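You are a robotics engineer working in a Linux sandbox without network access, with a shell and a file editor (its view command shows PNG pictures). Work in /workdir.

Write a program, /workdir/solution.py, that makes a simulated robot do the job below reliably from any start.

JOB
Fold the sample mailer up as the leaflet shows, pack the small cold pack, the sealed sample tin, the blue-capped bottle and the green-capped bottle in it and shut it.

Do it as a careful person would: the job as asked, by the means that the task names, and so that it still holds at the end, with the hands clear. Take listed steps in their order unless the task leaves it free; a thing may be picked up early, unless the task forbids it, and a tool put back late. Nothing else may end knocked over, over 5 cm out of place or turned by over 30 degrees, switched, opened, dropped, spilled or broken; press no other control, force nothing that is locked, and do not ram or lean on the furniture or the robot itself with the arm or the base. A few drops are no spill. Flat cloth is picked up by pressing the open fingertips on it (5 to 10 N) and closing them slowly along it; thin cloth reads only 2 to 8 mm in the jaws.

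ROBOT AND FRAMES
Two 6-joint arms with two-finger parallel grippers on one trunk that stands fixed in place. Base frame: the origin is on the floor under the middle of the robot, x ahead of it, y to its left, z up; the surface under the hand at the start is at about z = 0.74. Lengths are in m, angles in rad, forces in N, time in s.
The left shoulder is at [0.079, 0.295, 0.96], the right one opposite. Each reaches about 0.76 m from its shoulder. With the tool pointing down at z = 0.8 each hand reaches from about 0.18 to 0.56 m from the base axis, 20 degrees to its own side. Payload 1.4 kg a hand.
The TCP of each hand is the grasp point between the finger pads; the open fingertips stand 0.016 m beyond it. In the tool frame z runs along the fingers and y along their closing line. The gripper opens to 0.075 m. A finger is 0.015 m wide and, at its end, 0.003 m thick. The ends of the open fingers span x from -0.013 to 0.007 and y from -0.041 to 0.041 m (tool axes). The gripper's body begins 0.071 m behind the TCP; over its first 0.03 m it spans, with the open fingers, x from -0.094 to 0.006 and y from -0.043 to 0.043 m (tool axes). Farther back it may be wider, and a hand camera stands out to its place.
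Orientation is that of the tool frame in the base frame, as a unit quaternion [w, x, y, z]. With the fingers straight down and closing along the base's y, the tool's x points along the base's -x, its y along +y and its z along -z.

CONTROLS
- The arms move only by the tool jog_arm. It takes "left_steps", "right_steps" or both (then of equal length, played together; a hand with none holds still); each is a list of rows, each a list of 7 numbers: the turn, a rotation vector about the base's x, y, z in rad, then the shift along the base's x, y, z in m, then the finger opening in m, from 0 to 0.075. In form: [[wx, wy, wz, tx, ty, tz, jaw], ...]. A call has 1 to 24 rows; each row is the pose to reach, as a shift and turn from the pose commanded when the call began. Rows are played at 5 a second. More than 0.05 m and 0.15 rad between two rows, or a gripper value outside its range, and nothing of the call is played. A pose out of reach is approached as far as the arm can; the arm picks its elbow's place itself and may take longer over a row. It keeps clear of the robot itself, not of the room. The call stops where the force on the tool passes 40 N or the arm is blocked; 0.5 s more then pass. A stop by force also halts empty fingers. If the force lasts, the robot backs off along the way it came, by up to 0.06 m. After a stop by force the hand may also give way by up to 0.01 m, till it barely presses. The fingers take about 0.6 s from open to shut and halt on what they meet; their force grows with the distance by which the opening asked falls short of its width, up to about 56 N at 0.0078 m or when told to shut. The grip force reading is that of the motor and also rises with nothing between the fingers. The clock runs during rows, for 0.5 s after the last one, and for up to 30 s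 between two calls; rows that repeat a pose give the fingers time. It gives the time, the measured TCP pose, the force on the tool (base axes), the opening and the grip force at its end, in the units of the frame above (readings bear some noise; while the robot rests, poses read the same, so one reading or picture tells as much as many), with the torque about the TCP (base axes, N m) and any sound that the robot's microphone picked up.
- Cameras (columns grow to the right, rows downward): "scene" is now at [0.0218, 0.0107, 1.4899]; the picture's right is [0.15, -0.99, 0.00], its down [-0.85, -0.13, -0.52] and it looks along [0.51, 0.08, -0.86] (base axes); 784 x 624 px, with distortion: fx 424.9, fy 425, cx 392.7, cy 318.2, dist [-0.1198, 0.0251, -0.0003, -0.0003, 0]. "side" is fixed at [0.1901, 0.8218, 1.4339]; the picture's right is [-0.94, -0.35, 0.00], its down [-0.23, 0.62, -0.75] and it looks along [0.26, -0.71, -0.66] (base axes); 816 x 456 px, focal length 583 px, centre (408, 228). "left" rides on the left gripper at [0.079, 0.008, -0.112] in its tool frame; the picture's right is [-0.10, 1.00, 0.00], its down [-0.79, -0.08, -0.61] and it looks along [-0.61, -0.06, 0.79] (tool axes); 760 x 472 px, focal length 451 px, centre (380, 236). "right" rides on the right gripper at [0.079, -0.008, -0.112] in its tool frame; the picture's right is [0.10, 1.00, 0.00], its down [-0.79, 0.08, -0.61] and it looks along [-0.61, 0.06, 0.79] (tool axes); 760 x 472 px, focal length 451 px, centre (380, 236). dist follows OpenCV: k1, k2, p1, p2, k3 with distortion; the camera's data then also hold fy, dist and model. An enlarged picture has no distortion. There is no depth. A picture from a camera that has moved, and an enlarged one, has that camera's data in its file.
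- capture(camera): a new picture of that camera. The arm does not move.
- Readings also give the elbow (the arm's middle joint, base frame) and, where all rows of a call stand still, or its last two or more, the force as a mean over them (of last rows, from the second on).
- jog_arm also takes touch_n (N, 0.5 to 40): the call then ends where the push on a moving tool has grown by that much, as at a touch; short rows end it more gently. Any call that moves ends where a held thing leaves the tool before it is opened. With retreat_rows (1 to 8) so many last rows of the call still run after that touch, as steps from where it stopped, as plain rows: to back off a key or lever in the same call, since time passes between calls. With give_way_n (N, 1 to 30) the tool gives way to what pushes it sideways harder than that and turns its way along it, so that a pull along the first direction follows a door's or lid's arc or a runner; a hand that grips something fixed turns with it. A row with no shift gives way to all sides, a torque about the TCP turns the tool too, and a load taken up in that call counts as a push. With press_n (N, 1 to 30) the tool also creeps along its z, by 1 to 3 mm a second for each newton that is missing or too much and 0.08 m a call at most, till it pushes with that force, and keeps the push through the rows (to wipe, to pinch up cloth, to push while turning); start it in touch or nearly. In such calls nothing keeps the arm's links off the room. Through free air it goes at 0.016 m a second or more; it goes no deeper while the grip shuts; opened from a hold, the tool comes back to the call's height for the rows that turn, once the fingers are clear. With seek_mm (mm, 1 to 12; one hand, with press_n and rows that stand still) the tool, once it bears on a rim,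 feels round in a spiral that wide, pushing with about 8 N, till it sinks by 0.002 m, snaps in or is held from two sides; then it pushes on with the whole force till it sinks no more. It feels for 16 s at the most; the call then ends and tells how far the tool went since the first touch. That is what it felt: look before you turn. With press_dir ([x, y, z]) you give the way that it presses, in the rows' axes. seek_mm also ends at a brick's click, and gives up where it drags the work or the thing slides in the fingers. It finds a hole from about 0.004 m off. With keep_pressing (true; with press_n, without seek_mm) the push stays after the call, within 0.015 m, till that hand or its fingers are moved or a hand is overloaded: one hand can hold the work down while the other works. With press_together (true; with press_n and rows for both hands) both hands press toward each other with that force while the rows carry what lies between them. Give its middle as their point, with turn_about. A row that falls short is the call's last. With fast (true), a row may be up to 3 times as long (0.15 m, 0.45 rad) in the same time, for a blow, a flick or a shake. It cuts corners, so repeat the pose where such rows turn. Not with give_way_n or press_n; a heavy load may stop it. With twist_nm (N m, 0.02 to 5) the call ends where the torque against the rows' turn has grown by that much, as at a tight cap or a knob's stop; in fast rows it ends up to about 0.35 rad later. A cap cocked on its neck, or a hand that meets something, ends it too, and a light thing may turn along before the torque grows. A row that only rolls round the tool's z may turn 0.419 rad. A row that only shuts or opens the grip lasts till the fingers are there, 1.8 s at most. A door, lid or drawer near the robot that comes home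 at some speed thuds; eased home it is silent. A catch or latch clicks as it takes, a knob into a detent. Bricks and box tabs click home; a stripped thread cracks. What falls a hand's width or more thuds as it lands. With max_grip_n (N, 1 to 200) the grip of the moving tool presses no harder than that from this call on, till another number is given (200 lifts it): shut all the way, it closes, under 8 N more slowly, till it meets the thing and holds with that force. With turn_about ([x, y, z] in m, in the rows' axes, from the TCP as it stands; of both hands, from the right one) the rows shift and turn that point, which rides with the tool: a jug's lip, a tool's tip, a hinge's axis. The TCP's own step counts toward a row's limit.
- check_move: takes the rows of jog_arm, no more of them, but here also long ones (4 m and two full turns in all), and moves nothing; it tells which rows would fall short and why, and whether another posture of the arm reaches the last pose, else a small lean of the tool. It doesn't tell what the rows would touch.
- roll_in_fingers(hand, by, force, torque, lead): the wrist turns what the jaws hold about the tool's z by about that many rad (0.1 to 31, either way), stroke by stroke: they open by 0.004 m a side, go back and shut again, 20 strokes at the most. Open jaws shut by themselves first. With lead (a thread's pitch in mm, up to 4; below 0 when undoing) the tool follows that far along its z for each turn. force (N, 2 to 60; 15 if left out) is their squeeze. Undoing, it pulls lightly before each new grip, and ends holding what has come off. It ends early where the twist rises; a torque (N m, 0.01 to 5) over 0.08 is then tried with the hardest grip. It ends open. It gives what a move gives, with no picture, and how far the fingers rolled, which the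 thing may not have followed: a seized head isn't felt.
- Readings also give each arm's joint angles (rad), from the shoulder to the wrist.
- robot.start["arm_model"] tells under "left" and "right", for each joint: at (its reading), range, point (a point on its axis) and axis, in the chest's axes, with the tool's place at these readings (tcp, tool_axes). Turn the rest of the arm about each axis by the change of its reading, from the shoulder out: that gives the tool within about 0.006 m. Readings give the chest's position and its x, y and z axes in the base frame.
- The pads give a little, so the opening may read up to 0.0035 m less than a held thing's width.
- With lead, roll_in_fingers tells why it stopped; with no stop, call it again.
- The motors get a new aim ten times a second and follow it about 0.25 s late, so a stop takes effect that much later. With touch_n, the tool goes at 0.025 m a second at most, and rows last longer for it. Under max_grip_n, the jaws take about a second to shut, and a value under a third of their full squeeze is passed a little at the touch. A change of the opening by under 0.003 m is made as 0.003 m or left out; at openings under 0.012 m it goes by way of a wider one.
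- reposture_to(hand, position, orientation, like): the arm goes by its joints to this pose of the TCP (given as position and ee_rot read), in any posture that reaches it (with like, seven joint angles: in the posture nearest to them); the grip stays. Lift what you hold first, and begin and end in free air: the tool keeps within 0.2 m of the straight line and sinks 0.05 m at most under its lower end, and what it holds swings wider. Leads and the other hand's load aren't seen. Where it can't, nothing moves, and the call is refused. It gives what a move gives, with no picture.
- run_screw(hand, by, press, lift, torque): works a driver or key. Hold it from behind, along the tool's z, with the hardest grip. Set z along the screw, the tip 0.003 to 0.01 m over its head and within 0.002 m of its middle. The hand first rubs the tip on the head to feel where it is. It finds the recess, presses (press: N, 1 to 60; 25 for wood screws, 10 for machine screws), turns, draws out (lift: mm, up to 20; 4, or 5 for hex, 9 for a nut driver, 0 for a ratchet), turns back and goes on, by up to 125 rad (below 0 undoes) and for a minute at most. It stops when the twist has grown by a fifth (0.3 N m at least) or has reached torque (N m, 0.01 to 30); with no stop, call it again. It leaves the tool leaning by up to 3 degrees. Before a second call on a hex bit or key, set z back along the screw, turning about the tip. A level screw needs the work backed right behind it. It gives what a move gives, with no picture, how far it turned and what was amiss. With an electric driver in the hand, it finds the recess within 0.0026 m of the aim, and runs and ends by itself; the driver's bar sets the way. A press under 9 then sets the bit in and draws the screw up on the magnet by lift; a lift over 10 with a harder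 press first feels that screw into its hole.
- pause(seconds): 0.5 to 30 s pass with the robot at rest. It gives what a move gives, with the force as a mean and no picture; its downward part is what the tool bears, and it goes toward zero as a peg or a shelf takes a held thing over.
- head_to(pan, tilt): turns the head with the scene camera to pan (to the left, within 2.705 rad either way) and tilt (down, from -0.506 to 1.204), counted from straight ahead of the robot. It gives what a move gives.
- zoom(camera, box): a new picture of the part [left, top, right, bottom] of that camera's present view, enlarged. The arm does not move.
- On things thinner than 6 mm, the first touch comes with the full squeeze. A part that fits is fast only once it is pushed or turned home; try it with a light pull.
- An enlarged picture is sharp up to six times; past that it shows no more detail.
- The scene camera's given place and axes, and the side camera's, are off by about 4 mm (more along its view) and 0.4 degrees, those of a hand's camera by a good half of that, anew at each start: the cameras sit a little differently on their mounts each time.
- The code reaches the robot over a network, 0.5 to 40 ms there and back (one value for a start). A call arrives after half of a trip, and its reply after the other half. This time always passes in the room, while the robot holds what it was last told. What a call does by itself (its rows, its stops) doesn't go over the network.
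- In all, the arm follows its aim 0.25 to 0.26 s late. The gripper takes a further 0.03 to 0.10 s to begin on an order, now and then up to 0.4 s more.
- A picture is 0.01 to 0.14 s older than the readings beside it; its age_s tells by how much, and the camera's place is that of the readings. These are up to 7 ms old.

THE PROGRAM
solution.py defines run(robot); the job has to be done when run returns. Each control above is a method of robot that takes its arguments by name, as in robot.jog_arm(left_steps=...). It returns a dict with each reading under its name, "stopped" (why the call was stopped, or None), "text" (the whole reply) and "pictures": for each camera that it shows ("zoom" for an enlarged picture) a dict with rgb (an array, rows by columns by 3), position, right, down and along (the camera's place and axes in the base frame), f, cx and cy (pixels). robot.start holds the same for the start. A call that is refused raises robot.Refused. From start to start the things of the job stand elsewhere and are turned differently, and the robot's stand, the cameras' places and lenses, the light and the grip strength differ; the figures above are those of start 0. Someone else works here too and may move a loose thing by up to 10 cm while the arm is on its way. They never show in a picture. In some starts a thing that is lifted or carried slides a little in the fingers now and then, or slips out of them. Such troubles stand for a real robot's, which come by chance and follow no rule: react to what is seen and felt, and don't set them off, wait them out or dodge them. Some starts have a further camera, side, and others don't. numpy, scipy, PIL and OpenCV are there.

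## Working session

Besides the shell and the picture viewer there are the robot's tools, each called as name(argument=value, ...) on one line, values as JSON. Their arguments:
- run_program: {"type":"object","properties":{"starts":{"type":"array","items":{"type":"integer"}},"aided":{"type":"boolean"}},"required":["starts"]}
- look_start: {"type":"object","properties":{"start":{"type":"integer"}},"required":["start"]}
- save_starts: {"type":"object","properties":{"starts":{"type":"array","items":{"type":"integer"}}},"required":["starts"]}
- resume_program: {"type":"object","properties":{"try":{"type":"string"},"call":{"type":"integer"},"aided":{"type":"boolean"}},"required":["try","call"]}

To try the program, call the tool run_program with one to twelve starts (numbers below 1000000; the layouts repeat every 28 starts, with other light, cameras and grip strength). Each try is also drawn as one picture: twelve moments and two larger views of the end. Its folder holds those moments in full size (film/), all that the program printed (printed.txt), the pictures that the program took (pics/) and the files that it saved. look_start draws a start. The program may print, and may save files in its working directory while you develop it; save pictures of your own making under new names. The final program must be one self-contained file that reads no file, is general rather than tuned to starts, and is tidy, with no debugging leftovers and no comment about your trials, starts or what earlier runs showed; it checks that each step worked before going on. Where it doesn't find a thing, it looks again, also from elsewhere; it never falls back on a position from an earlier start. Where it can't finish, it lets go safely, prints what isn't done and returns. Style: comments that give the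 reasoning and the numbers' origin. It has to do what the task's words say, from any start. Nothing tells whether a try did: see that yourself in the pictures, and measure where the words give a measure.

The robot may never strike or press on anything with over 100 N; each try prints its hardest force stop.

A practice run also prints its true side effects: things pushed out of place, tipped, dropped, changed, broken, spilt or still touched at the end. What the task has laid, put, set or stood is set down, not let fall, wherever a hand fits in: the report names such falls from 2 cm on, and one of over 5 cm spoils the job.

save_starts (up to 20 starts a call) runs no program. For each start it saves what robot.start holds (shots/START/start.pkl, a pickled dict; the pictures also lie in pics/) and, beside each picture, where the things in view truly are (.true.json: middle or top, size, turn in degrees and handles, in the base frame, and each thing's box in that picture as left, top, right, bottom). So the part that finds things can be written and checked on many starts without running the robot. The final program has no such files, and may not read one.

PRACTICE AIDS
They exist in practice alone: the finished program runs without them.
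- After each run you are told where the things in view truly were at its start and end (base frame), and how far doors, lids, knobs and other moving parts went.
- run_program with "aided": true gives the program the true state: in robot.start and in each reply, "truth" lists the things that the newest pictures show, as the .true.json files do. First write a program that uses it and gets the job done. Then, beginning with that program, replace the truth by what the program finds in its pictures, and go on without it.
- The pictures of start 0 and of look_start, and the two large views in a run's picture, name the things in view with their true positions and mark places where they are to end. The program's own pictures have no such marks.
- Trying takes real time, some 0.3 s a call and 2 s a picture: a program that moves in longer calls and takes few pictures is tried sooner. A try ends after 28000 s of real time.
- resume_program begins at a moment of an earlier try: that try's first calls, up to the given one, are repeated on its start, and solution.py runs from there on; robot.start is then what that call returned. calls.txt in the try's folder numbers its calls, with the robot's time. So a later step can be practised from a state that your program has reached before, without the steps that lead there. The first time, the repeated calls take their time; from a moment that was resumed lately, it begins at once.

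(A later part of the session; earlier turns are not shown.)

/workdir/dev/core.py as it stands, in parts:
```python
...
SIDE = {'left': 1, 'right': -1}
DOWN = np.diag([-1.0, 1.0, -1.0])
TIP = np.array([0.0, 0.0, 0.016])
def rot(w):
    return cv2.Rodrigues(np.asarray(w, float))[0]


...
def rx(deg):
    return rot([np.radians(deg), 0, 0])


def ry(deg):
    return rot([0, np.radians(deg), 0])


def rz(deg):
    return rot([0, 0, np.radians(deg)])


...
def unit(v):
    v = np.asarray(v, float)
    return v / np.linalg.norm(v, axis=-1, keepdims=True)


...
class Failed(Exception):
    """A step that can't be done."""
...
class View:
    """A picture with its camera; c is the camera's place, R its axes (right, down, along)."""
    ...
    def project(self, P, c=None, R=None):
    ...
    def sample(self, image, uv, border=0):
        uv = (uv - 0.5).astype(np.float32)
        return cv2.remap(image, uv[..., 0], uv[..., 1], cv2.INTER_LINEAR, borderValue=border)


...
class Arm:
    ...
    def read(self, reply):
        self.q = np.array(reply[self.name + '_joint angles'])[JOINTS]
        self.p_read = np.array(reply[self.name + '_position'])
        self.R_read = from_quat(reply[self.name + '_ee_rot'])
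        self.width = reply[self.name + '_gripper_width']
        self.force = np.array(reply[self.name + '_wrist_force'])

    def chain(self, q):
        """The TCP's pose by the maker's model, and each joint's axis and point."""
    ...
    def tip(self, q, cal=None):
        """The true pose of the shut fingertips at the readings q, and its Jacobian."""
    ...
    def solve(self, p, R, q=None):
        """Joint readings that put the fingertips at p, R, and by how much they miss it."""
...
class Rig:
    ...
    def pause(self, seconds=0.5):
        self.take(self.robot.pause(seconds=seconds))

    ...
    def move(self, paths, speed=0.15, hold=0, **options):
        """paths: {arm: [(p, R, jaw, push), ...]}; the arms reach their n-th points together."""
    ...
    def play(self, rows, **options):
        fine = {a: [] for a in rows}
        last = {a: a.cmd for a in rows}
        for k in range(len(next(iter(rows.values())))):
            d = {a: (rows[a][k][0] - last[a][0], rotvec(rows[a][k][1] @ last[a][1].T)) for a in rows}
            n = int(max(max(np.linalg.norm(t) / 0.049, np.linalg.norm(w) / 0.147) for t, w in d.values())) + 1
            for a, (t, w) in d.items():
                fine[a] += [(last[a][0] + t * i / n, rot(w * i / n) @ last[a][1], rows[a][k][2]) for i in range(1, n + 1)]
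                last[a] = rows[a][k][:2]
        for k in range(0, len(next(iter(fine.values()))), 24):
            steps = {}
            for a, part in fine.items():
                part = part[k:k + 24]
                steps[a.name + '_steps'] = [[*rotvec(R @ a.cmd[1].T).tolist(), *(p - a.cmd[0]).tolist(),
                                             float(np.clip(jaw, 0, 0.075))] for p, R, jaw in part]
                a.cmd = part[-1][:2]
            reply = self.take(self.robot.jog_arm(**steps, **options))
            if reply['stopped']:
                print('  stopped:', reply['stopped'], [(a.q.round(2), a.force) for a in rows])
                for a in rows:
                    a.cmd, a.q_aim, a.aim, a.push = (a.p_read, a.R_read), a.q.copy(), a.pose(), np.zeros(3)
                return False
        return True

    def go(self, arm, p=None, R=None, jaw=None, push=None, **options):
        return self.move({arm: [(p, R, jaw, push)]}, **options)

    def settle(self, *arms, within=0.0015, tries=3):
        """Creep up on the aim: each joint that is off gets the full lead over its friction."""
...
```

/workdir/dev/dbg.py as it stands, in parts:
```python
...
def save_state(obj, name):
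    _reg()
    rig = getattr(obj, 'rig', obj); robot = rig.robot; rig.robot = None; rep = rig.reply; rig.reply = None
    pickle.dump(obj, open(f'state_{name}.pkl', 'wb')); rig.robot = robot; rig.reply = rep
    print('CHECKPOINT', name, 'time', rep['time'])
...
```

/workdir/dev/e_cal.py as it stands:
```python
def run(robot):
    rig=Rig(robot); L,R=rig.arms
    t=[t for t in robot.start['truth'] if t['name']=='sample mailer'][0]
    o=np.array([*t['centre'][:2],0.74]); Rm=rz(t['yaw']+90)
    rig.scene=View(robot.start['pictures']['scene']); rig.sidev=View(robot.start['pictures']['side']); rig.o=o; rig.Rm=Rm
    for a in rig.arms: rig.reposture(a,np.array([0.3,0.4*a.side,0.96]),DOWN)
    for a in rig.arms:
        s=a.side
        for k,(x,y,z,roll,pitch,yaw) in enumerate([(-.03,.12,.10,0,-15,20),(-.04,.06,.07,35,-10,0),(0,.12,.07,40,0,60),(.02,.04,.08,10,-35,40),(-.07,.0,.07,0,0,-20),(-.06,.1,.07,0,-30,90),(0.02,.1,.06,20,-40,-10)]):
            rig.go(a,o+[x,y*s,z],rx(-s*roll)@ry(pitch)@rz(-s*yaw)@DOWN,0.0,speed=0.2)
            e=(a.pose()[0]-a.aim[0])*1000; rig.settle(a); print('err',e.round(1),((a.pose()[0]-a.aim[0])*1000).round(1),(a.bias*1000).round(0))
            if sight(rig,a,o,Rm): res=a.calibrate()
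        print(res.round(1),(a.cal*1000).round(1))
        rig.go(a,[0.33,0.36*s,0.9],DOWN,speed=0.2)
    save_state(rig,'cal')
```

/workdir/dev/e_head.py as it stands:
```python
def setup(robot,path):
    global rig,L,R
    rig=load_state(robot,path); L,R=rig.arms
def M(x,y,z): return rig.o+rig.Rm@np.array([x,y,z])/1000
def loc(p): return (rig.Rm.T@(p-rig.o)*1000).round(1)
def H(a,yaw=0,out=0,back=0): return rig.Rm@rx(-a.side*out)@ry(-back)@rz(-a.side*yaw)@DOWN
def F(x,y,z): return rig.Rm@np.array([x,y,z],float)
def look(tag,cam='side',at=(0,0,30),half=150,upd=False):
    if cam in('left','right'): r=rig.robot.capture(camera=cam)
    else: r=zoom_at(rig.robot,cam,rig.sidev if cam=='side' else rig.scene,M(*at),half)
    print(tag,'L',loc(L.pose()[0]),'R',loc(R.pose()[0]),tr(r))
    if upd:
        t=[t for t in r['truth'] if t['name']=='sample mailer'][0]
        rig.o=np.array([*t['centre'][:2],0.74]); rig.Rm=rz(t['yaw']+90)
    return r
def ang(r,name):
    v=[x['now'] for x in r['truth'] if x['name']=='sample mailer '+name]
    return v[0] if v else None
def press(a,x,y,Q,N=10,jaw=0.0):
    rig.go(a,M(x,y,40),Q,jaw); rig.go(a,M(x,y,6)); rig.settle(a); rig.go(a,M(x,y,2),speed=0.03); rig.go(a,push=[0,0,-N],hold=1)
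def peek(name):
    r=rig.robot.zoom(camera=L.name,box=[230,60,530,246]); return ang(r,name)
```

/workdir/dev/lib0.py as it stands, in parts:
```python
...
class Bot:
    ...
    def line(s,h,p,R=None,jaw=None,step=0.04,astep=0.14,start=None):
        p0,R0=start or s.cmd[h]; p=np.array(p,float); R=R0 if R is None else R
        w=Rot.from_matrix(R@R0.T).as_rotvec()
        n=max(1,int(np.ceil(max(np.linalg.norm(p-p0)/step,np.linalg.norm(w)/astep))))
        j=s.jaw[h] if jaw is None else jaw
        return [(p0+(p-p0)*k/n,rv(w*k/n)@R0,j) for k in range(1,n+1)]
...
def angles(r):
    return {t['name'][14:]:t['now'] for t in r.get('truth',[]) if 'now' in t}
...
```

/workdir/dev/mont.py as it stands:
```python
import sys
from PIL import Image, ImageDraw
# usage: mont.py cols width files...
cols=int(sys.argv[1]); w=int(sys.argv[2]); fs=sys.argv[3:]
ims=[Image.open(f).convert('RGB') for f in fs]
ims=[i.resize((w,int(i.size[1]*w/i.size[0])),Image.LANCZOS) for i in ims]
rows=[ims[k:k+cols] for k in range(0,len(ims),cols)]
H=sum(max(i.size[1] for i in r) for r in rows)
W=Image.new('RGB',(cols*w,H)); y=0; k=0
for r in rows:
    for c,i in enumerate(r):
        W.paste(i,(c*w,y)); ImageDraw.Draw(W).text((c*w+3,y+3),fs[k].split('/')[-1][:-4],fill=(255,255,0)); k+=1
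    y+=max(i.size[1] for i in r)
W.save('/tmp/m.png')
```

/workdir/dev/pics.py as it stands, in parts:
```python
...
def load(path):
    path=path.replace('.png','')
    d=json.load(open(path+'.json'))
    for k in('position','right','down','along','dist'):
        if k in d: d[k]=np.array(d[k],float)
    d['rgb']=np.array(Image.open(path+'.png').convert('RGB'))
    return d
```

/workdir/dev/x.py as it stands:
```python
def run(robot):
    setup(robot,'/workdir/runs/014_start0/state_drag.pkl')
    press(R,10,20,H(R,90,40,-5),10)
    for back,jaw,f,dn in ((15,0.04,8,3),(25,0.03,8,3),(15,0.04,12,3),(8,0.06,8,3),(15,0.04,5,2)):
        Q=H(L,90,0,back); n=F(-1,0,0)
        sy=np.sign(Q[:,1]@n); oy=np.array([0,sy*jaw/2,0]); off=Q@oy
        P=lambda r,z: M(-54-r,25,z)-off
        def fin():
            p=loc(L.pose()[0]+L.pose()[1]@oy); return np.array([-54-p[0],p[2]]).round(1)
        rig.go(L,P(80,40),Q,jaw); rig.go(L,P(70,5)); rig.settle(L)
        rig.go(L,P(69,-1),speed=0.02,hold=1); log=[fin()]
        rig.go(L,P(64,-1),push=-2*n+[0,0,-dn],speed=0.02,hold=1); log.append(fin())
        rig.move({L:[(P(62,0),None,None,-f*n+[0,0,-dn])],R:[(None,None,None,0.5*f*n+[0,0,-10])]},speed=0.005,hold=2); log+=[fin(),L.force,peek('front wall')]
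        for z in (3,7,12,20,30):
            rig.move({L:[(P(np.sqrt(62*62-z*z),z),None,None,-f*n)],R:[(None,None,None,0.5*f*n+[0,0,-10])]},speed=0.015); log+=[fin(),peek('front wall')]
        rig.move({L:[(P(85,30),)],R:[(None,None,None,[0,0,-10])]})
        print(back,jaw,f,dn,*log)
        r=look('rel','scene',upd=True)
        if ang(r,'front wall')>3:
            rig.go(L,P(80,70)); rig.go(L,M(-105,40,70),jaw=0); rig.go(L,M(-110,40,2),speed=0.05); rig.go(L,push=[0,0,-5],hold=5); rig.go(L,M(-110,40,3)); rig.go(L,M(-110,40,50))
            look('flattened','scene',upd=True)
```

```bash
cd /workdir && head -30 runs/016_start0/printed.txt | cut -c1-260; python3 dev/mont.py 3 520 runs/016_start0/film/0[1-6]_*.png
```

```text
  reply: stopped in row 2 (left hand): the arm was blocked (hand on something outside); the commanded pose is now the measured one
  stopped: stopped in row 2 (left hand): the arm was blocked (hand on something outside); the commanded pose is now the measured one [(array([ 0.9 ,  0.59,  2.04,  0.39,  1.74, -0.92]), array([-0.6,  0.5, -0.5])), (array([ 0.59,  0.78,  1.75,  0.04,  0.99, -0.
  reply: left hand out of reach, approached as far as the arm can: row 2 (row 2: the arm would meet the other arm; short by 0.016 m and 0.052 rad)
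  reply: right hand out of reach, approached as far as the arm can: row 2 (row 2: the arm would meet the other arm; short by 0.011 m and 0.035 rad)
  reply: left hand out of reach, approached as far as the arm can: row 1 (row 1: the arm would meet the other arm; short by 0.01 m and 0.017 rad)
  reply: left hand out of reach, approached as far as the arm can: row 2 (row 2: the arm would meet the other arm; short by 0.005 m and 0.0 rad)
  reply: left hand out of reach, approached as far as the arm can: row 2 (row 2: the arm would meet the other arm; short by 0.006 m and 0.0 rad)
  reply: left hand out of reach, approached as far as the arm can: row 2 (row 2: the arm would meet the other arm; short by 0.005 m and 0.0 rad)
15 0.04 8 3 [67.8  0.2] [67.   0.1] [67.8  0.3] [-0.6  0.5 -0.5] 0.2 [62.5  1.4] 0.5 [62.5  1.4] 0.5 [62.1  1.4] 0.5 [62.3  1.4] 0.5 [62.3  1.4] 0.5
rel L [-109.4   23.4    6.6] R [14.5 22.6  6.7] [0.411, 0.013, 0.741] y-12.0 t0 
25 0.03 8 3 [119.6 -35.5] [119.3 -35.1] [118.  -35.4] [-19.4   0.7   2.9] 0.5 [117.5 -34.5] 0.5 [117.3 -33.2] 0.5 [117.8 -27. ] 0.5 [117.9 -20.4] 0.5 [118.  -12.1] 0.5
rel L [-134.3   32.4   18. ] R [13.9 20.3  5.9] [0.411, 0.013, 0.741] y-12.0 t0 
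  reply: left hand out of reach, approached as far as the arm can: row 3 (row 3: the arm would meet the other arm; short by 0.022 m and 0.07 rad)
  reply: right hand out of reach, approached as far as the arm can: row 3 (row 3: the arm would meet the other arm; short by 0.012 m and 0.035 rad)
  reply: left hand out of reach, approached as far as the arm can: row 1 (row 1: the arm would meet the other arm; short by 0.013 m and 0.035 rad)
  reply: left hand out of reach, approached as far as the arm can: row 2 (row 2: the arm would meet the other arm; short by 0.004 m and 0.0 rad)
  reply: left hand out of reach, approached as far as the arm can: row 2 (row 2: the arm would meet the other arm; short by 0.005 m and 0.0 rad)
  reply: left hand out of reach, approached as far as the arm can: row 2 (row 2: the arm would meet the other arm; short by 0.005 m and 0.0 rad)
  reply: left hand out of reach, approached as far as the arm can: row 2 (row 2: the arm would meet the other arm; short by 0.005 m and 0.0 rad)
15 0.04 12 3 [76.6 -0.6] [75.5 -0.7] [73.6 -0.3] [-9.3  0.5 17.6] 0.5 [73.8 -0.3] 0.5 [73.8 -0.3] 0.5 [73.8 -0.3] 0.5 [73.6 -0.3] 0.5 [73.6 -0.3] 0.5
rel L [-117.8   38.     1.8] R [34.3 25.8  6.3] [0.427, 0.016, 0.741] y-12.0 t0 
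  reply: stopped in row 2 (left hand): the force on the tool passed its limit at 48 N (the readings are from after the stop); the commanded pose is now the measured one
  stopped: stopped in row 2 (left hand): the force on the tool passed its limit at 48 N (the readings are from after the stop); the commanded pose is now the measured one [(array([ 0.87,  0.73,  1.81,  0.75,  1.74, -1.04]), array([-0.1,  2.1,  2.4]))]
  reply: the left forearm leant on something, up to 17 N
  reply: the left forearm leant on something, up to 21 N
  reply: the left forearm leant on something, up to 29 N
  reply: the left forearm leant on something, up to 29 N
  reply: the left forearm leant on something, up to 27 N
  reply: stopped in row 2 (left hand): the arm was blocked (forearm on the other arm); the commanded pose is now the measured one
  stopped: stopped in row 2 (left hand): the arm was blocked (forearm on the other arm); the commanded pose is now the measured one [(array([ 0.85,  0.81,  1.59,  0.78,  1.83, -1.16]), array([-1. ,  1.2,  0.4])), (array([ 0.49,  0.79,  1.72,  0.02,  1.  , -0.6
```

View /tmp/m.png

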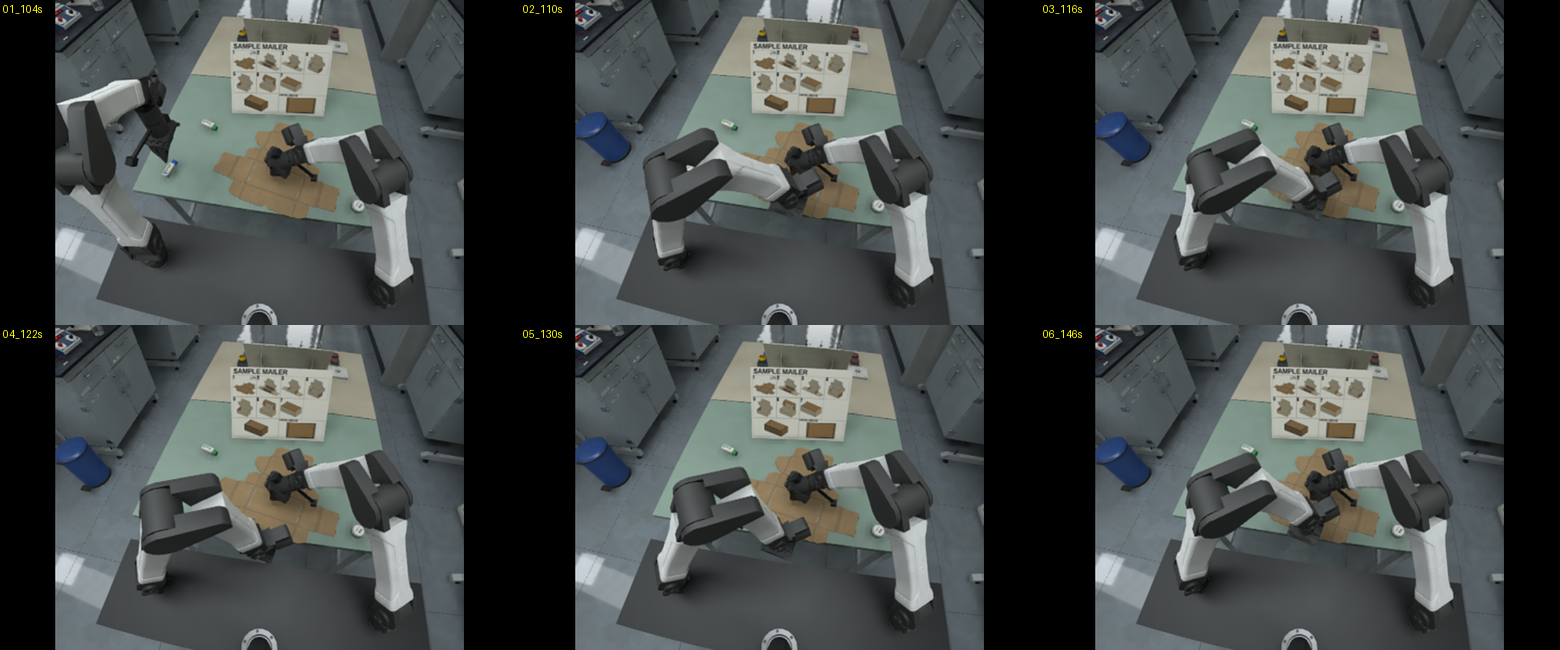

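```bash
cd /workdir
grep -h -o '"name": "sample mailer [a-z ]*", [^}]*}' shots/*/pics/*.true.json | grep -E "lid|flap|wing" | cut -c1-60 | sed 's/, "centre.*//' | sort | uniq -c
python3 - <<'E'
import json,glob,numpy as np
acc={}
for f in glob.glob('shots/*/pics/*.true.json'):
    T=json.load(open(f))['things']; m=[t for t in T if t['name']=='sample mailer']
    if not m: continue
    m=m[0]; 
    ax=[t for t in T if t['name'].endswith('left outer wall') or t['name'].endswith('right outer wall')]
    a=np.radians(m['yaw']+90); Rm=np.array([[np.cos(a),-np.sin(a)],[np.sin(a),np.cos(a)]])
    for t in T:
        if 'pivot' in t: acc.setdefault(t['name'],[]).append(np.r_[(np.array(t['pivot'][:2])-m['centre'][:2])@Rm*1000,(np.array(t['centre'][:2])-m['centre'][:2])@Rm*1000,t['shut_open']])
for k,v in sorted(acc.items()): print(k,len(v),np.mean(v,0).round(1))
E
cat > dev/model.py <<'E'

# ---------------------------------------------------------------- the mailer
def mirrored(half):
    return half + [(x, -y) for x, y in half[::-1] if y]


# name: parent, a point of the crease, the direction away from it, outline (flat blank, mm)
PANELS = {
    'base': (None, None, None, mirrored([(-54, 103.3), (54, 103.3)])),
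    'front wall': ('base', (-54, 0), (-1, 0), mirrored(
        [(-108.3, 0), (-109.8, 5.6), (-113.8, 9.6), (-119.3, 11.2), (-119.3, 100.2), (-54, 100.2)])),
    'back wall': ('base', (54, 0), (1, 0), mirrored([(54, 100.2), (118.3, 100.2)])),
    'lid': ('back wall', (118.3, 0), (1, 0), mirrored([(118.3, 93), (223, 93)])),
    'flap': ('lid', (223, 0), (1, 0), mirrored(
        [(223, 87.7), (262, 87.7), (270, 86.2), (277.6, 81.4), (282.4, 74.2), (284, 65.8)]))}
for name, s in SIDE.items():
    for part, parent, y, outline in (
            ('front ear', 'front wall', 100.2, [(-57.5, 100.2), (-117.1, 100.2), (-116, 124.8), (-101.6, 150), (-60.5, 150)]),
            ('back ear', 'back wall', 100.2, [(57.5, 100.2), (117.1, 100.2), (116, 124.8), (101.6, 150), (60.5, 150)]),
            ('outer wall', 'base', 103.3, [(-55.6, 103.3), (-55.6, 168), (55.6, 168), (55.6, 103.3)]),
            ('wall top', name + ' outer wall', 168, [(-52, 168), (-52, 174.5), (52, 174.5), (52, 168)]),
            ('inner wall', name + ' wall top', 174.5, [(-51.6, 174.5), (-47.8, 238), (47.8, 238), (51.6, 174.5)]),
            ('wing', 'lid', 93, [(121.5, 93), (124.3, 103), (128.3, 112), (134.2, 120.8), (142.2, 129.8), (153, 139),
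                                 (166.6, 148.3), (198.3, 148.3), (218.3, 93)])):
        PANELS[name + ' ' + part] = parent, (0, s * y), (0, s), [(x, s * y) for x, y in outline]


def panel_frames(angles):
    """For each panel (R, t): a point p of the flat blank lies at R p + t (mm, the mailer's frame)."""
    frames = {'base': (np.eye(3), np.zeros(3))}
    for name, (parent, point, away, _) in PANELS.items():
        if parent:
            R, t = frames[parent]
            pivot = np.array([*point, 1.5])
            Q = R @ rot(np.radians(angles.get(name, 0)) * np.array([away[1], -away[0], 0.0]))
            frames[name] = Q, R @ pivot + t - Q @ pivot
    return frames
E
cat > dev/geo.py <<'E'
# offline clearance model and drawing (dev only)
import pickle
def _line(a,b,n): return [np.array(a,float)+(np.array(b,float)-a)*t for t in np.linspace(0,1,n)]
def hand_spheres(jaw):
    """tool frame about the shut tips, mm: x,y,z,r,tag (0 tip, 1 finger, 2 body, 3 camera)"""
    S=[]
    for s in (1,-1):
        for h in (1.5,6,12,18,25,32,40,48,56,63,70,77):
            t=3+0.12*h if h<25 else min(24,6+0.4*(h-25)); w=6+h if h<=56 else min(97,62+(h-56)*2.5)
            r=min(t/2,4)
            for x in np.linspace(6-r,-w+r,int((w+6)/9)+2):
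                for y in {r,t-r}: S.append([x,s*(jaw*500+y),-h,r,0 if h<20 else 1])
    for x in np.linspace(-87,-4,7):
        for y in np.linspace(-31,31,5): S.append([x,y,-91,12,2])
    for h in range(110,200,15): S.append([-44,0,-h,29,2])
    S.append([-82,0,-115,15,2])
    for x in range(-10,70,10): S.append([x,0,-138,6,3])
    S.append([85,0,-138,20,3])
    return np.array(S)
def arm_spheres(a,q,jaw):
    p,R,axes,pts=a.chain(q); tip=p+R@TIP
    S=hand_spheres(jaw); out=np.c_[tip+S[:,:3]@R.T/1000,S[:,3]/1000,S[:,4]]
    ex=[]
    for d in (0.0,0.015,0.028): ex.append([*(pts[4]+d*axes[4]),0.034,4])
    for P in _line(pts[3],pts[4]+0.0*axes[4],5): ex.append([*P,0.034,4])
    for d in (-0.015,0.015): ex.append([*(pts[3]+d*axes[3]),0.036,4])
    for P in _line(pts[3],pts[2],9)[1:]: ex.append([*P,0.04,5])
    out=np.r_[out,ex]
    # carry over to the calibrated pose
    pt,Rt,_=a.tip(q); out[:,:3]=(out[:,:3]-tip)@(Rt@R.T).T+pt
    return out
def poly_dist(P,poly):
    """P in the flat blank's frame (mm) to the panel's mid-plane polygon"""
    A=np.array(poly,float); B=np.roll(A,-1,0); d=B-A
    t=np.clip(((P[:,None,:2]-A)*d).sum(2)/(d*d).sum(1),0,1)
    e=np.linalg.norm(P[:,None,:2]-A-t[...,None]*d,axis=2).min(1)
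    c=((A[:,1]>P[:,1:2])!=(B[:,1]>P[:,1:2]))&(P[:,0:1]<A[:,0]+d[:,0]*(P[:,1:2]-A[:,1])/np.where(d[:,1]==0,1e-9,d[:,1]))
    e[c.sum(1)%2==1]=0
    return np.hypot(e,P[:,2]-1.5)-1.5
TAGS=['tip','finger','body','cam','wrist','forearm']
def clearance(S,o,Rm,angles,below=8):
    P=(S[:,:3]-o)@Rm*1000; out={}
    for n,(Q,t) in panel_frames(angles).items():
        d=poly_dist((P-t)@Q,PANELS[n][3])-S[:,3]*1000; k=d.argmin()
        if d[k]<below: out[n]=(round(d[k]),TAGS[int(S[k,4])])
    m=S[:,4]>0; z=P[m,2]-S[m,3]*1000
    if z.min()<30 and S[m][z.argmin(),4]>1: out['table']=(round(z.min()),TAGS[int(S[m][z.argmin(),4])])
    return out
def gap(S,T):
    d=np.linalg.norm(S[:,None,:3]-T[None,:,:3],axis=2)-S[:,None,3]-T[None,:,3]; i,j=np.unravel_index(d.argmin(),d.shape)
    return round(d[i,j]*1000),TAGS[int(S[i,4])],TAGS[int(T[j,4])]
def draw(Ss,o,Rm,angles,size=380,scale=0.75,title=''):
    ims=[]
    for V in (np.array([[0,-1,0],[-1,0,0],[0,0,-1.]]),np.array([[0,-1,0],[0,0,-1],[1,0,0.]]),np.array([[-1,0,0],[0,0,-1],[0,-1,0.]])):
        im=np.full((size,size,3),255,np.uint8); items=[]; c=np.array([20,0,110])
        uv=lambda P: ((P-c)@V[:2].T*scale+size/2).astype(np.int32)
        for n,(Q,t) in panel_frames(angles).items():
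            P=np.array([[*p,1.5] for p in PANELS[n][3]])@Q.T+t; items.append((P.mean(0)@V[2],'p',uv(P)))
        for k,S in enumerate(Ss):
            P=(S[:,:3]-o)@Rm*1000
            for p,r,g in zip(P,S[:,3],S[:,4]): items.append((p@V[2],'s',(uv(p),max(1,int(r*1000*scale)),(200-25*int(g),120,60) if k==0 else (60,120,200-25*int(g)))))
        for _,kind,d in sorted(items,key=lambda x:-x[0]):
            if kind=='p': cv2.fillPoly(im,[d],(140,190,225))
            else: cv2.circle(im,tuple(map(int,d[0])),d[1],d[2],-1)
        for _,kind,d in items:
            if kind=='p': cv2.polylines(im,[d],True,(0,0,0),1)
        ims.append(im)
    im=np.hstack(ims); cv2.putText(im,title,(4,14),0,0.45,(0,0,200)); return im
def offline(start=0):
    s=pickle.load(open(f'/workdir/shots/{start}/start.pkl','rb')); return [Arm(n,s) for n in SIDE]
E
cat > dev/off.py <<'E'
import numpy as np
np.set_printoptions(precision=2,suppress=True,linewidth=200)
for f in ('core','model','geo'): exec(open(f'/workdir/dev/{f}.py').read())
L,R=offline()
o=np.array([0.37,0,0.74]); Rm=np.eye(3)
def M(x,y,z): return o+Rm@np.array([x,y,z])/1000
def H(a,yaw=0,out=0,back=0): return Rm@ry(-back)@rx(-a.side*out)@rz(-a.side*yaw)@DOWN
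def put(a,p,Q,jaw=0):
    best=min((a.solve(p,Q,np.array(q0)) for q0 in (a.q_aim,[0.7*a.side,0.7,1.7,0.3,1.57,0],)),key=lambda x:x[1]); a.q_aim=best[0]
    return arm_spheres(a,best[0],jaw),best[0],best[1]
E
cat > /tmp/t.py <<'E'
exec(open('/workdir/dev/off.py').read())
# the pose at which the arms met in run 016
SL=arm_spheres(L,np.array([0.9,0.59,2.04,0.39,1.74,-0.92]),0.04); SR=arm_spheres(R,np.array([0.59,0.78,1.75,0.04,0.99,-0.63]),0)
print(gap(SL,SR))
SL=arm_spheres(L,np.array([0.85,0.81,1.59,0.78,1.83,-1.16]),0.06); SR=arm_spheres(R,np.array([0.49,0.79,1.72,0.02,1.0,-0.63]),0)
print(gap(SL,SR))
ims=[]
for th in (10,30,60,90,117):
  for gam in (20,40):
    u=np.array([-np.cos(np.radians(th)),0,np.sin(np.radians(th))])
    S,q,m=put(R,M(*(np.array([-54,-50,1.5])+38*u)),H(R,90,gam,90-th),0.003)
    print(th,gam,q,round(m,4),clearance(S,o,Rm,{'front wall':th}))
    if gam==40 and th in(30,117): ims.append(draw([S],o,Rm,{'front wall':th}))
cv2.imwrite('/tmp/m.png',np.vstack(ims))
E
python3 /tmp/t.py
```

```text
     36 "name": "sample mailer left lid wing"
      8 "name": "sample mailer lid"
      8 "name": "sample mailer right lid wing"
      4 "name": "sample mailer tuck flap"
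sample mailer back wall 36 [54.3  0.  86.7 -0.  90.   0. ]
sample mailer front wall 48 [-54.1   0.2 -86.1   0.3  90.    0. ]
sample mailer left back ear 40 [ 87.3  99.7  85.2 123.6  90.    0. ]
sample mailer left front ear 48 [-87.  100.2 -84.9 124.1  90.    0. ]
sample mailer left inner wall 52 [  0.  175.3   0.3 207.2  90.    0. ]
sample mailer left lid wing 36 [169.8  91.7 171.4 115.7  90.    0. ]
sample mailer left outer wall 52 [  0.2 103.3   0.3 136.   90.    0. ]
sample mailer left wall top 52 [  0.4 168.3   0.2 171.9  90.    0. ]
sample mailer lid 8 [119.1  -0.2 171.1  -0.5  90.    0. ]
sample mailer right back ear 24 [  87.3  -99.7   85.1 -123.7   90.     0. ]
sample mailer right front ear 44 [ -87.4  -99.5  -85.5 -123.5   90.     0. ]
sample mailer right inner wall 36 [  -0.5 -175.1   -0.7 -207.    90.     0. ]
sample mailer right lid wing 8 [ 169.8  -91.4  171.5 -115.4   90.     0. ]
sample mailer right outer wall 40 [-1.000e-01 -1.032e+02  2.000e-01 -1.359e+02  9.000e+01  0.000e+00]
sample mailer right wall top 32 [  -0.5 -168.1   -0.3 -171.6   90.     0. ]
sample mailer tuck flap 4 [223.   1. 252.   2.  90.   0.]
(21, 'wrist', 'wrist')
(2, 'wrist', 'wrist')
10 20 [ 1.43  1.09  2.55 -1.48  2.66 -0.99] 0.0133 {'front wall': (-3, 'finger'), 'table': (-9, 'body')}
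10 40 [ 1.35  0.94  2.72 -1.48  2.34 -1.05] 0.0373 {'front wall': (-2, 'tip'), 'table': (10, 'body')}
30 20 [ 1.31  0.75  2.71 -1.17  2.34 -0.83] 0.0 {'front wall': (0, 'finger')}
30 40 [ 1.15  0.75  2.87 -1.48  1.94 -1.  ] 0.0149 {'front wall': (-5, 'finger')}
60 20 [ 1.01  0.3   2.53 -0.28  1.79 -0.72] 0.0 {'front wall': (0, 'finger')}
60 40 [ 0.83  0.31  2.79 -0.79  1.42 -0.87] 0.0 {'front wall': (0, 'finger')}
90 20 [ 0.73  0.44  2.07  0.4   1.31 -0.81] 0.0 {'front wall': (0, 'finger')}
90 40 [ 0.58  0.36  2.32  0.03  1.   -0.87] 0.0 {'front wall': (0, 'finger')}
117 20 [ 0.57  0.85  1.46  1.04  1.03 -0.97] 0.0 {'front wall': (0, 'finger')}
117 40 [ 0.44  0.73  1.76  0.71  0.75 -0.98] 0.0 {'front wall': (0, 'finger')}
```

View /tmp/m.png

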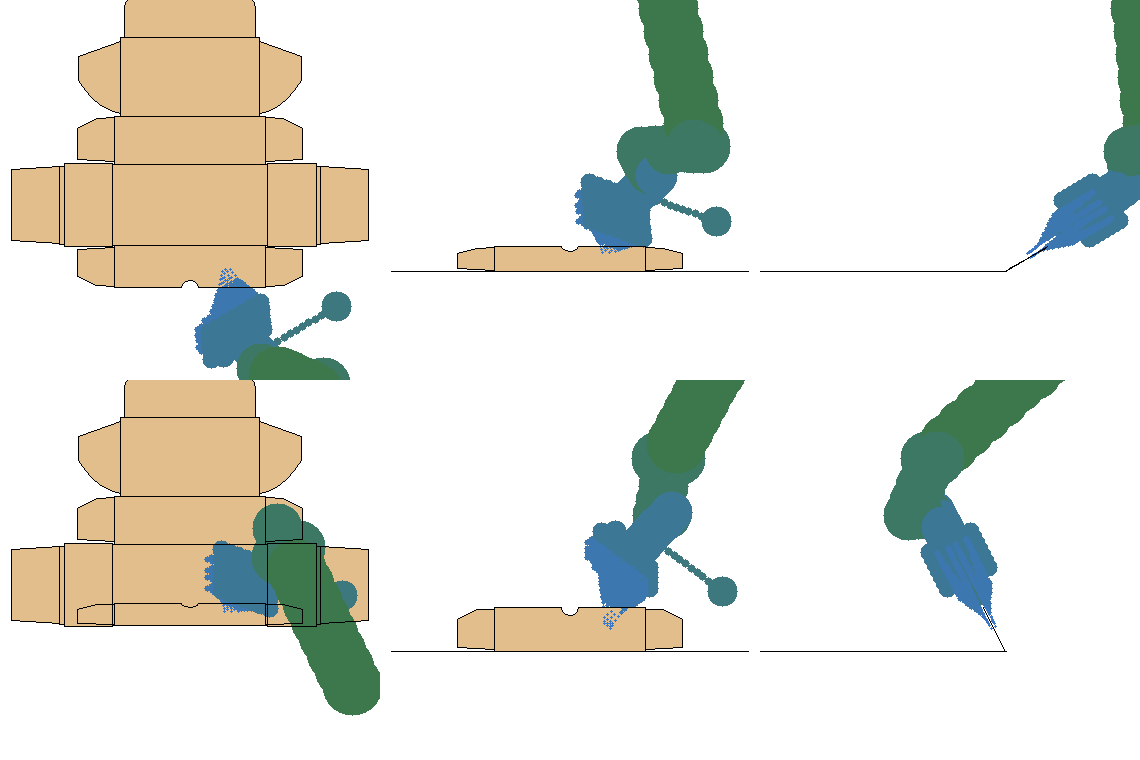

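```bash
cd /workdir && sed -i "s/(-54, 0), (-1, 0)/(-54, 0), (-1, 0)/; s/(118.3, 0), (1, 0), mirrored(\[(118.3, 93), (223, 93)\])/(118.6, 0), (1, 0), mirrored([(118.6, 91.6), (223, 91.6)])/; s/(118.3, 100.2)/(118.6, 100.2)/; s/('wing', 'lid', 93, \[(121.5, 93)/('wing', 'lid', 91.6, [(121.3, 91.6)/; s/(218.3, 93)\]/(218.8, 91.6)]/; s/174\.5/175.1/g; s/168,/168.2,/g; s/168)/168.2)/g" dev/model.py && cat > /tmp/t.py <<'E'
exec(open('/workdir/dev/off.py').read())
ims=[]
for k in range(14):
    s=pickle.load(open(f'shots/{k}/start.pkl','rb')); v=View(s['pictures']['scene'])
    xs=np.arange(0.9,-0.1,-0.003); ys=np.arange(0.6,-0.6,-0.003); X,Y=np.meshgrid(xs,ys,indexing='ij')
    im=v.sample(v.rgb,v.project(np.stack([X,Y,X*0+0.74],-1)))
    for x in (0.2,0.3,0.7): cv2.line(im,(0,int((0.9-x)/0.003)),(400,int((0.9-x)/0.003)),(255,255,0),1)
    cv2.putText(im,str(k),(5,20),0,0.7,(255,255,0),2); ims.append(im[:280])
ims+= [ims[0]*0]*2
cv2.imwrite('/tmp/m.png',np.vstack([np.hstack(ims[i:i+4]) for i in range(0,16,4)])[...,::-1])
for x0 in (0.28,0.32,0.36,0.40):
  for y in (-50,-120):
    o=np.array([x0,0,0.74]); out=[]
    for th,gam in ((30,0),(30,15),(40,0),(40,15),(45,25)):
        u=np.array([-np.cos(np.radians(th)),0,np.sin(np.radians(th))])
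        S,q,m=put(R,M(-54-38*u[0]*-1,y,0),H(R,90,gam,90-th),0.075)
        out.append((th,gam,round(m*1000),q[2:5].round(1).tolist()))
    print(x0,y,out)
E
python3 /tmp/t.py
```

```text
0.28 -50 [(30, 0, 0, [2.2, 0.3, 2.6]), (30, 15, 0, [2.5, -0.5, 2.6]), (40, 0, 0, [2.3, 0.2, 2.4]), (40, 15, 0, [2.6, -0.4, 2.4]), (45, 25, 0, [2.8, -0.8, 2.2])]
0.28 -120 [(30, 0, 0, [2.5, 0.1, 2.6]), (30, 15, 0, [2.8, -0.6, 2.6]), (40, 0, 0, [2.6, -0.0, 2.4]), (40, 15, 0, [2.9, -0.7, 2.4]), (45, 25, 6, [3.0, -1.0, 2.3])]
0.32 -50 [(30, 0, 0, [2.3, -0.0, 2.6]), (30, 15, 0, [2.6, -0.8, 2.5]), (40, 0, 0, [2.3, 0.0, 2.4]), (40, 15, 0, [2.6, -0.6, 2.3]), (45, 25, 0, [2.8, -1.0, 2.1])]
0.32 -120 [(30, 0, 0, [2.6, -0.3, 2.6]), (30, 15, 0, [2.9, -1.1, 2.5]), (40, 0, 0, [2.6, -0.3, 2.4]), (40, 15, 0, [2.9, -1.0, 2.3]), (45, 25, 6, [3.0, -1.2, 2.1])]
0.36 -50 [(30, 0, 0, [2.3, -0.3, 2.6]), (30, 15, 0, [2.6, -1.0, 2.4]), (40, 0, 0, [2.3, -0.2, 2.4]), (40, 15, 0, [2.6, -0.8, 2.3]), (45, 25, 0, [2.7, -1.0, 2.0])]
0.36 -120 [(30, 0, 0, [2.6, -0.6, 2.6]), (30, 15, 0, [2.9, -1.4, 2.4]), (40, 0, 0, [2.6, -0.5, 2.4]), (40, 15, 0, [2.9, -1.1, 2.2]), (45, 25, 0, [3.0, -1.4, 1.9])]
0.4 -50 [(30, 0, 0, [2.3, -0.5, 2.5]), (30, 15, 0, [2.6, -1.1, 2.3]), (40, 0, 0, [2.3, -0.3, 2.4]), (40, 15, 0, [2.6, -0.8, 2.2]), (45, 25, 0, [2.7, -1.0, 1.9])]
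0.4 -120 [(30, 0, 0, [2.6, -0.9, 2.5]), (30, 15, 2, [2.8, -1.5, 2.2]), (40, 0, 0, [2.6, -0.6, 2.3]), (40, 15, 0, [2.8, -1.2, 2.1]), (45, 25, 0, [2.9, -1.3, 1.8])]
```

View /tmp/m.png

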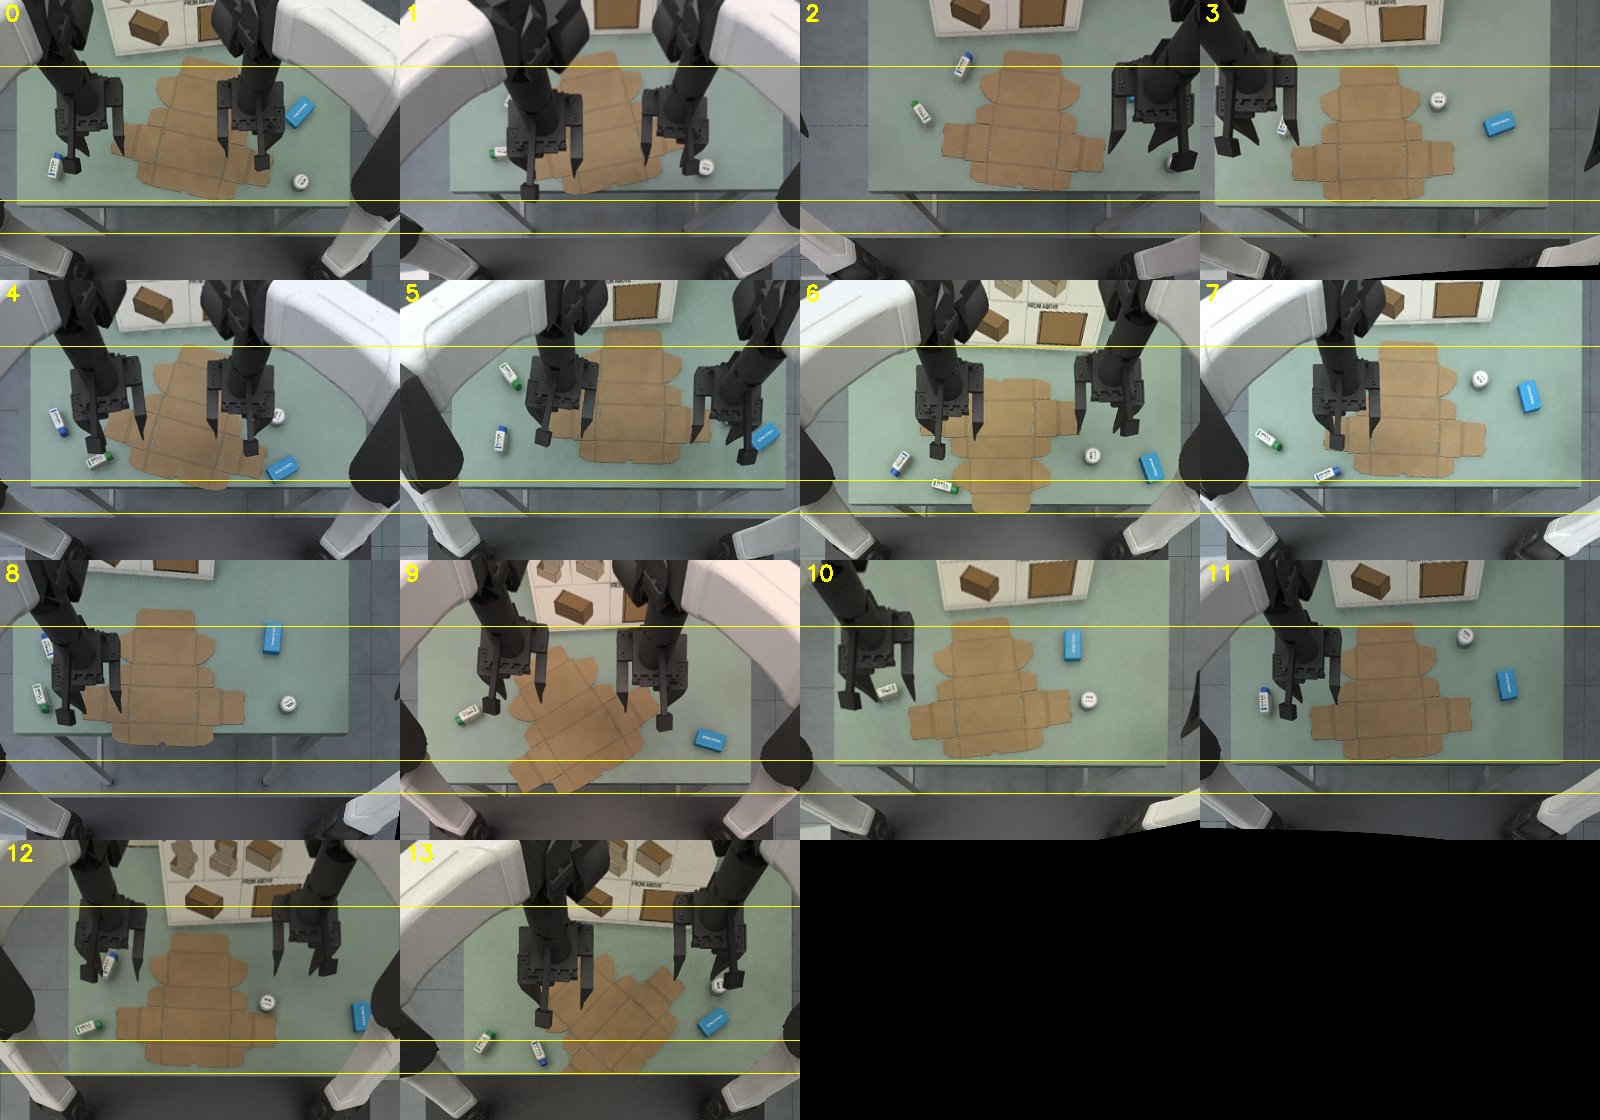

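```bash
cd /workdir
python3 - <<'E'
s=open('dev/core.py').read()
s=s.replace("""            if reply['stopped']:
                print('  stopped:', reply['stopped'], [(a.q.round(2), a.force) for a in rows])
""","""            if reply['stopped'] or 'out of reach' in reply['text']:
                print('  stopped:', [(a.q.round(2), a.force) for a in rows])
""").replace("""np.zeros(3)
                return False
        return True
""","""np.zeros(3)
                raise Failed('the arm was stopped')
""")
open('dev/core.py','w').write(s)
s=open('dev/e_head.py').read()
s=s.replace("rig.Rm@rx(-a.side*out)@ry(-back)@rz","rig.Rm@ry(-back)@rx(-a.side*out)@rz")
s=s.replace("""        t=[t for t in r['truth'] if t['name']=='sample mailer'][0]
        rig.o=np.array([*t['centre'][:2],0.74]); rig.Rm=rz(t['yaw']+90)
""","""        t=[t for t in r['truth'] if t['name']=='sample mailer'][0]
        rig.o=np.array([*t['centre'][:2],0.74]); rig.Rm=rz(t['yaw']+90)
""")
s+='''
def guard(f):
    def run(robot):
        try: f(robot)
        except Failed as e: print('FAILED',e)
    return run
def U(th): return np.array([-np.cos(np.radians(th)),0,np.sin(np.radians(th))])
'''
open('dev/e_head.py','w').write(s)
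E
cat > dev/build.sh <<'E'
#!/bin/bash
cd /workdir; cat dev/core.py dev/model.py dev/blank.py dev/dbg.py dev/e_head.py "$@" > solution.py; python3 -m py_compile solution.py
E
cat > dev/x.py <<'E'
def drag(o1,Rm1,N=4):
    pts={a:np.array([0,a.side*0.135,0.002]) for a in rig.arms}; Q={a:ry(-15)@rx(-a.side*20)@rz(-a.side*60)@DOWN for a in rig.arms}
    p0={a:rig.o+rig.Rm@pts[a] for a in rig.arms}; p1={a:o1+Rm1@pts[a] for a in rig.arms}
    rig.move({a:[(p0[a]+[0,0,.04],Q[a],0),(p0[a]+[0,0,.004],)] for a in rig.arms}); rig.settle(L,R,within=0.003)
    rig.move({a:[(p0[a],),(None,None,None,[0,0,-N])] for a in rig.arms},speed=0.03,hold=1)
    f={a:(N+2)*unit(p1[a]-p0[a])*min(1,np.linalg.norm(p1[a]-p0[a])/0.004)+[0,0,-N] for a in rig.arms}
    rig.move({a:[(None,None,None,f[a]),(p1[a],None,None,f[a]),(None,None,None,f[a]),(None,None,None,f[a]),(None,None,None,[0,0,-N]),(p1[a]+[0,0,.002],),(p1[a]+[0,0,.04],)] for a in rig.arms},speed=0.05)
@guard
def run(robot):
    setup(robot,'/workdir/runs/014_start0/state_drag.pkl')
    for k in range(2):
        drag(np.array([0.362,0,0.74]),np.eye(3)); look('dragged','scene',half=200,upd=True)
        if abs(rig.o[0]-0.362)<0.008 and abs(rig.Rm[0,1])<0.04: break
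    rig.go(L,[0.36,0.33,0.88],DOWN)
    hinge=np.array([-54,-50,1.5]); t0=40; gam=10
    n=np.array([-np.sin(np.radians(t0)),0,-np.cos(np.radians(t0))])
    c=lambda th,jaw: hinge+65.3*U(th)-27*U(t0)-(jaw/2-1.5)*n
    Q=H(R,90,gam,90-t0)
    rig.go(R,M(-130,-70,80),Q,0.06); rig.go(R,M(*(c(0,60)+[-45,0,-8])));  rig.go(R,M(*(c(0,60)+[0,0,-8]))); rig.settle(R)
    look('under',at=(-80,-50,20),half=110)
    rig.move({R:[(M(*c(th,j)),None,j/1000) for th,j in ((0,60),(10,45),(20,30),(30,15),(40,3))]+[(None,None,0)]},speed=0.03,hold=2)
    look('pinched',at=(-80,-50,20),half=110); print(R.width)
    P=lambda th: (M(*(hinge+38.3*U(th))),H(R,90,gam,90-th))
    now=40
    for th,wait in ((60,0),(90,0),(90,10),(105,0),(115,0),(115,10),(125,0)):
        rig.move({R:[(*P(t),0,[0,0,-1]) for t in np.linspace(now,th,6)]},hold=2)
        if wait: rig.pause(wait)
        a1=ang(look('held',at=(-50,-50,30),half=110),'front wall')
        rig.move({R:[(*P(t),0) for t in np.linspace(th,th-22,3)]}); rig.go(R,jaw=0.04,hold=2)
        a2=ang(robot.zoom(camera='side',box=[380,120,560,220]),'front wall'); rig.pause(3)
        a3=ang(look('free',at=(-50,-50,30),half=110,upd=True),'front wall'); print('==',th,wait,a1,a2,a3)
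        now=a3; rig.go(R,*P(now)); rig.go(R,jaw=0,hold=2)
        if th==60: save_state(rig,'pinch')
E
dev/build.sh dev/x.py
```

```text
(no output)
```

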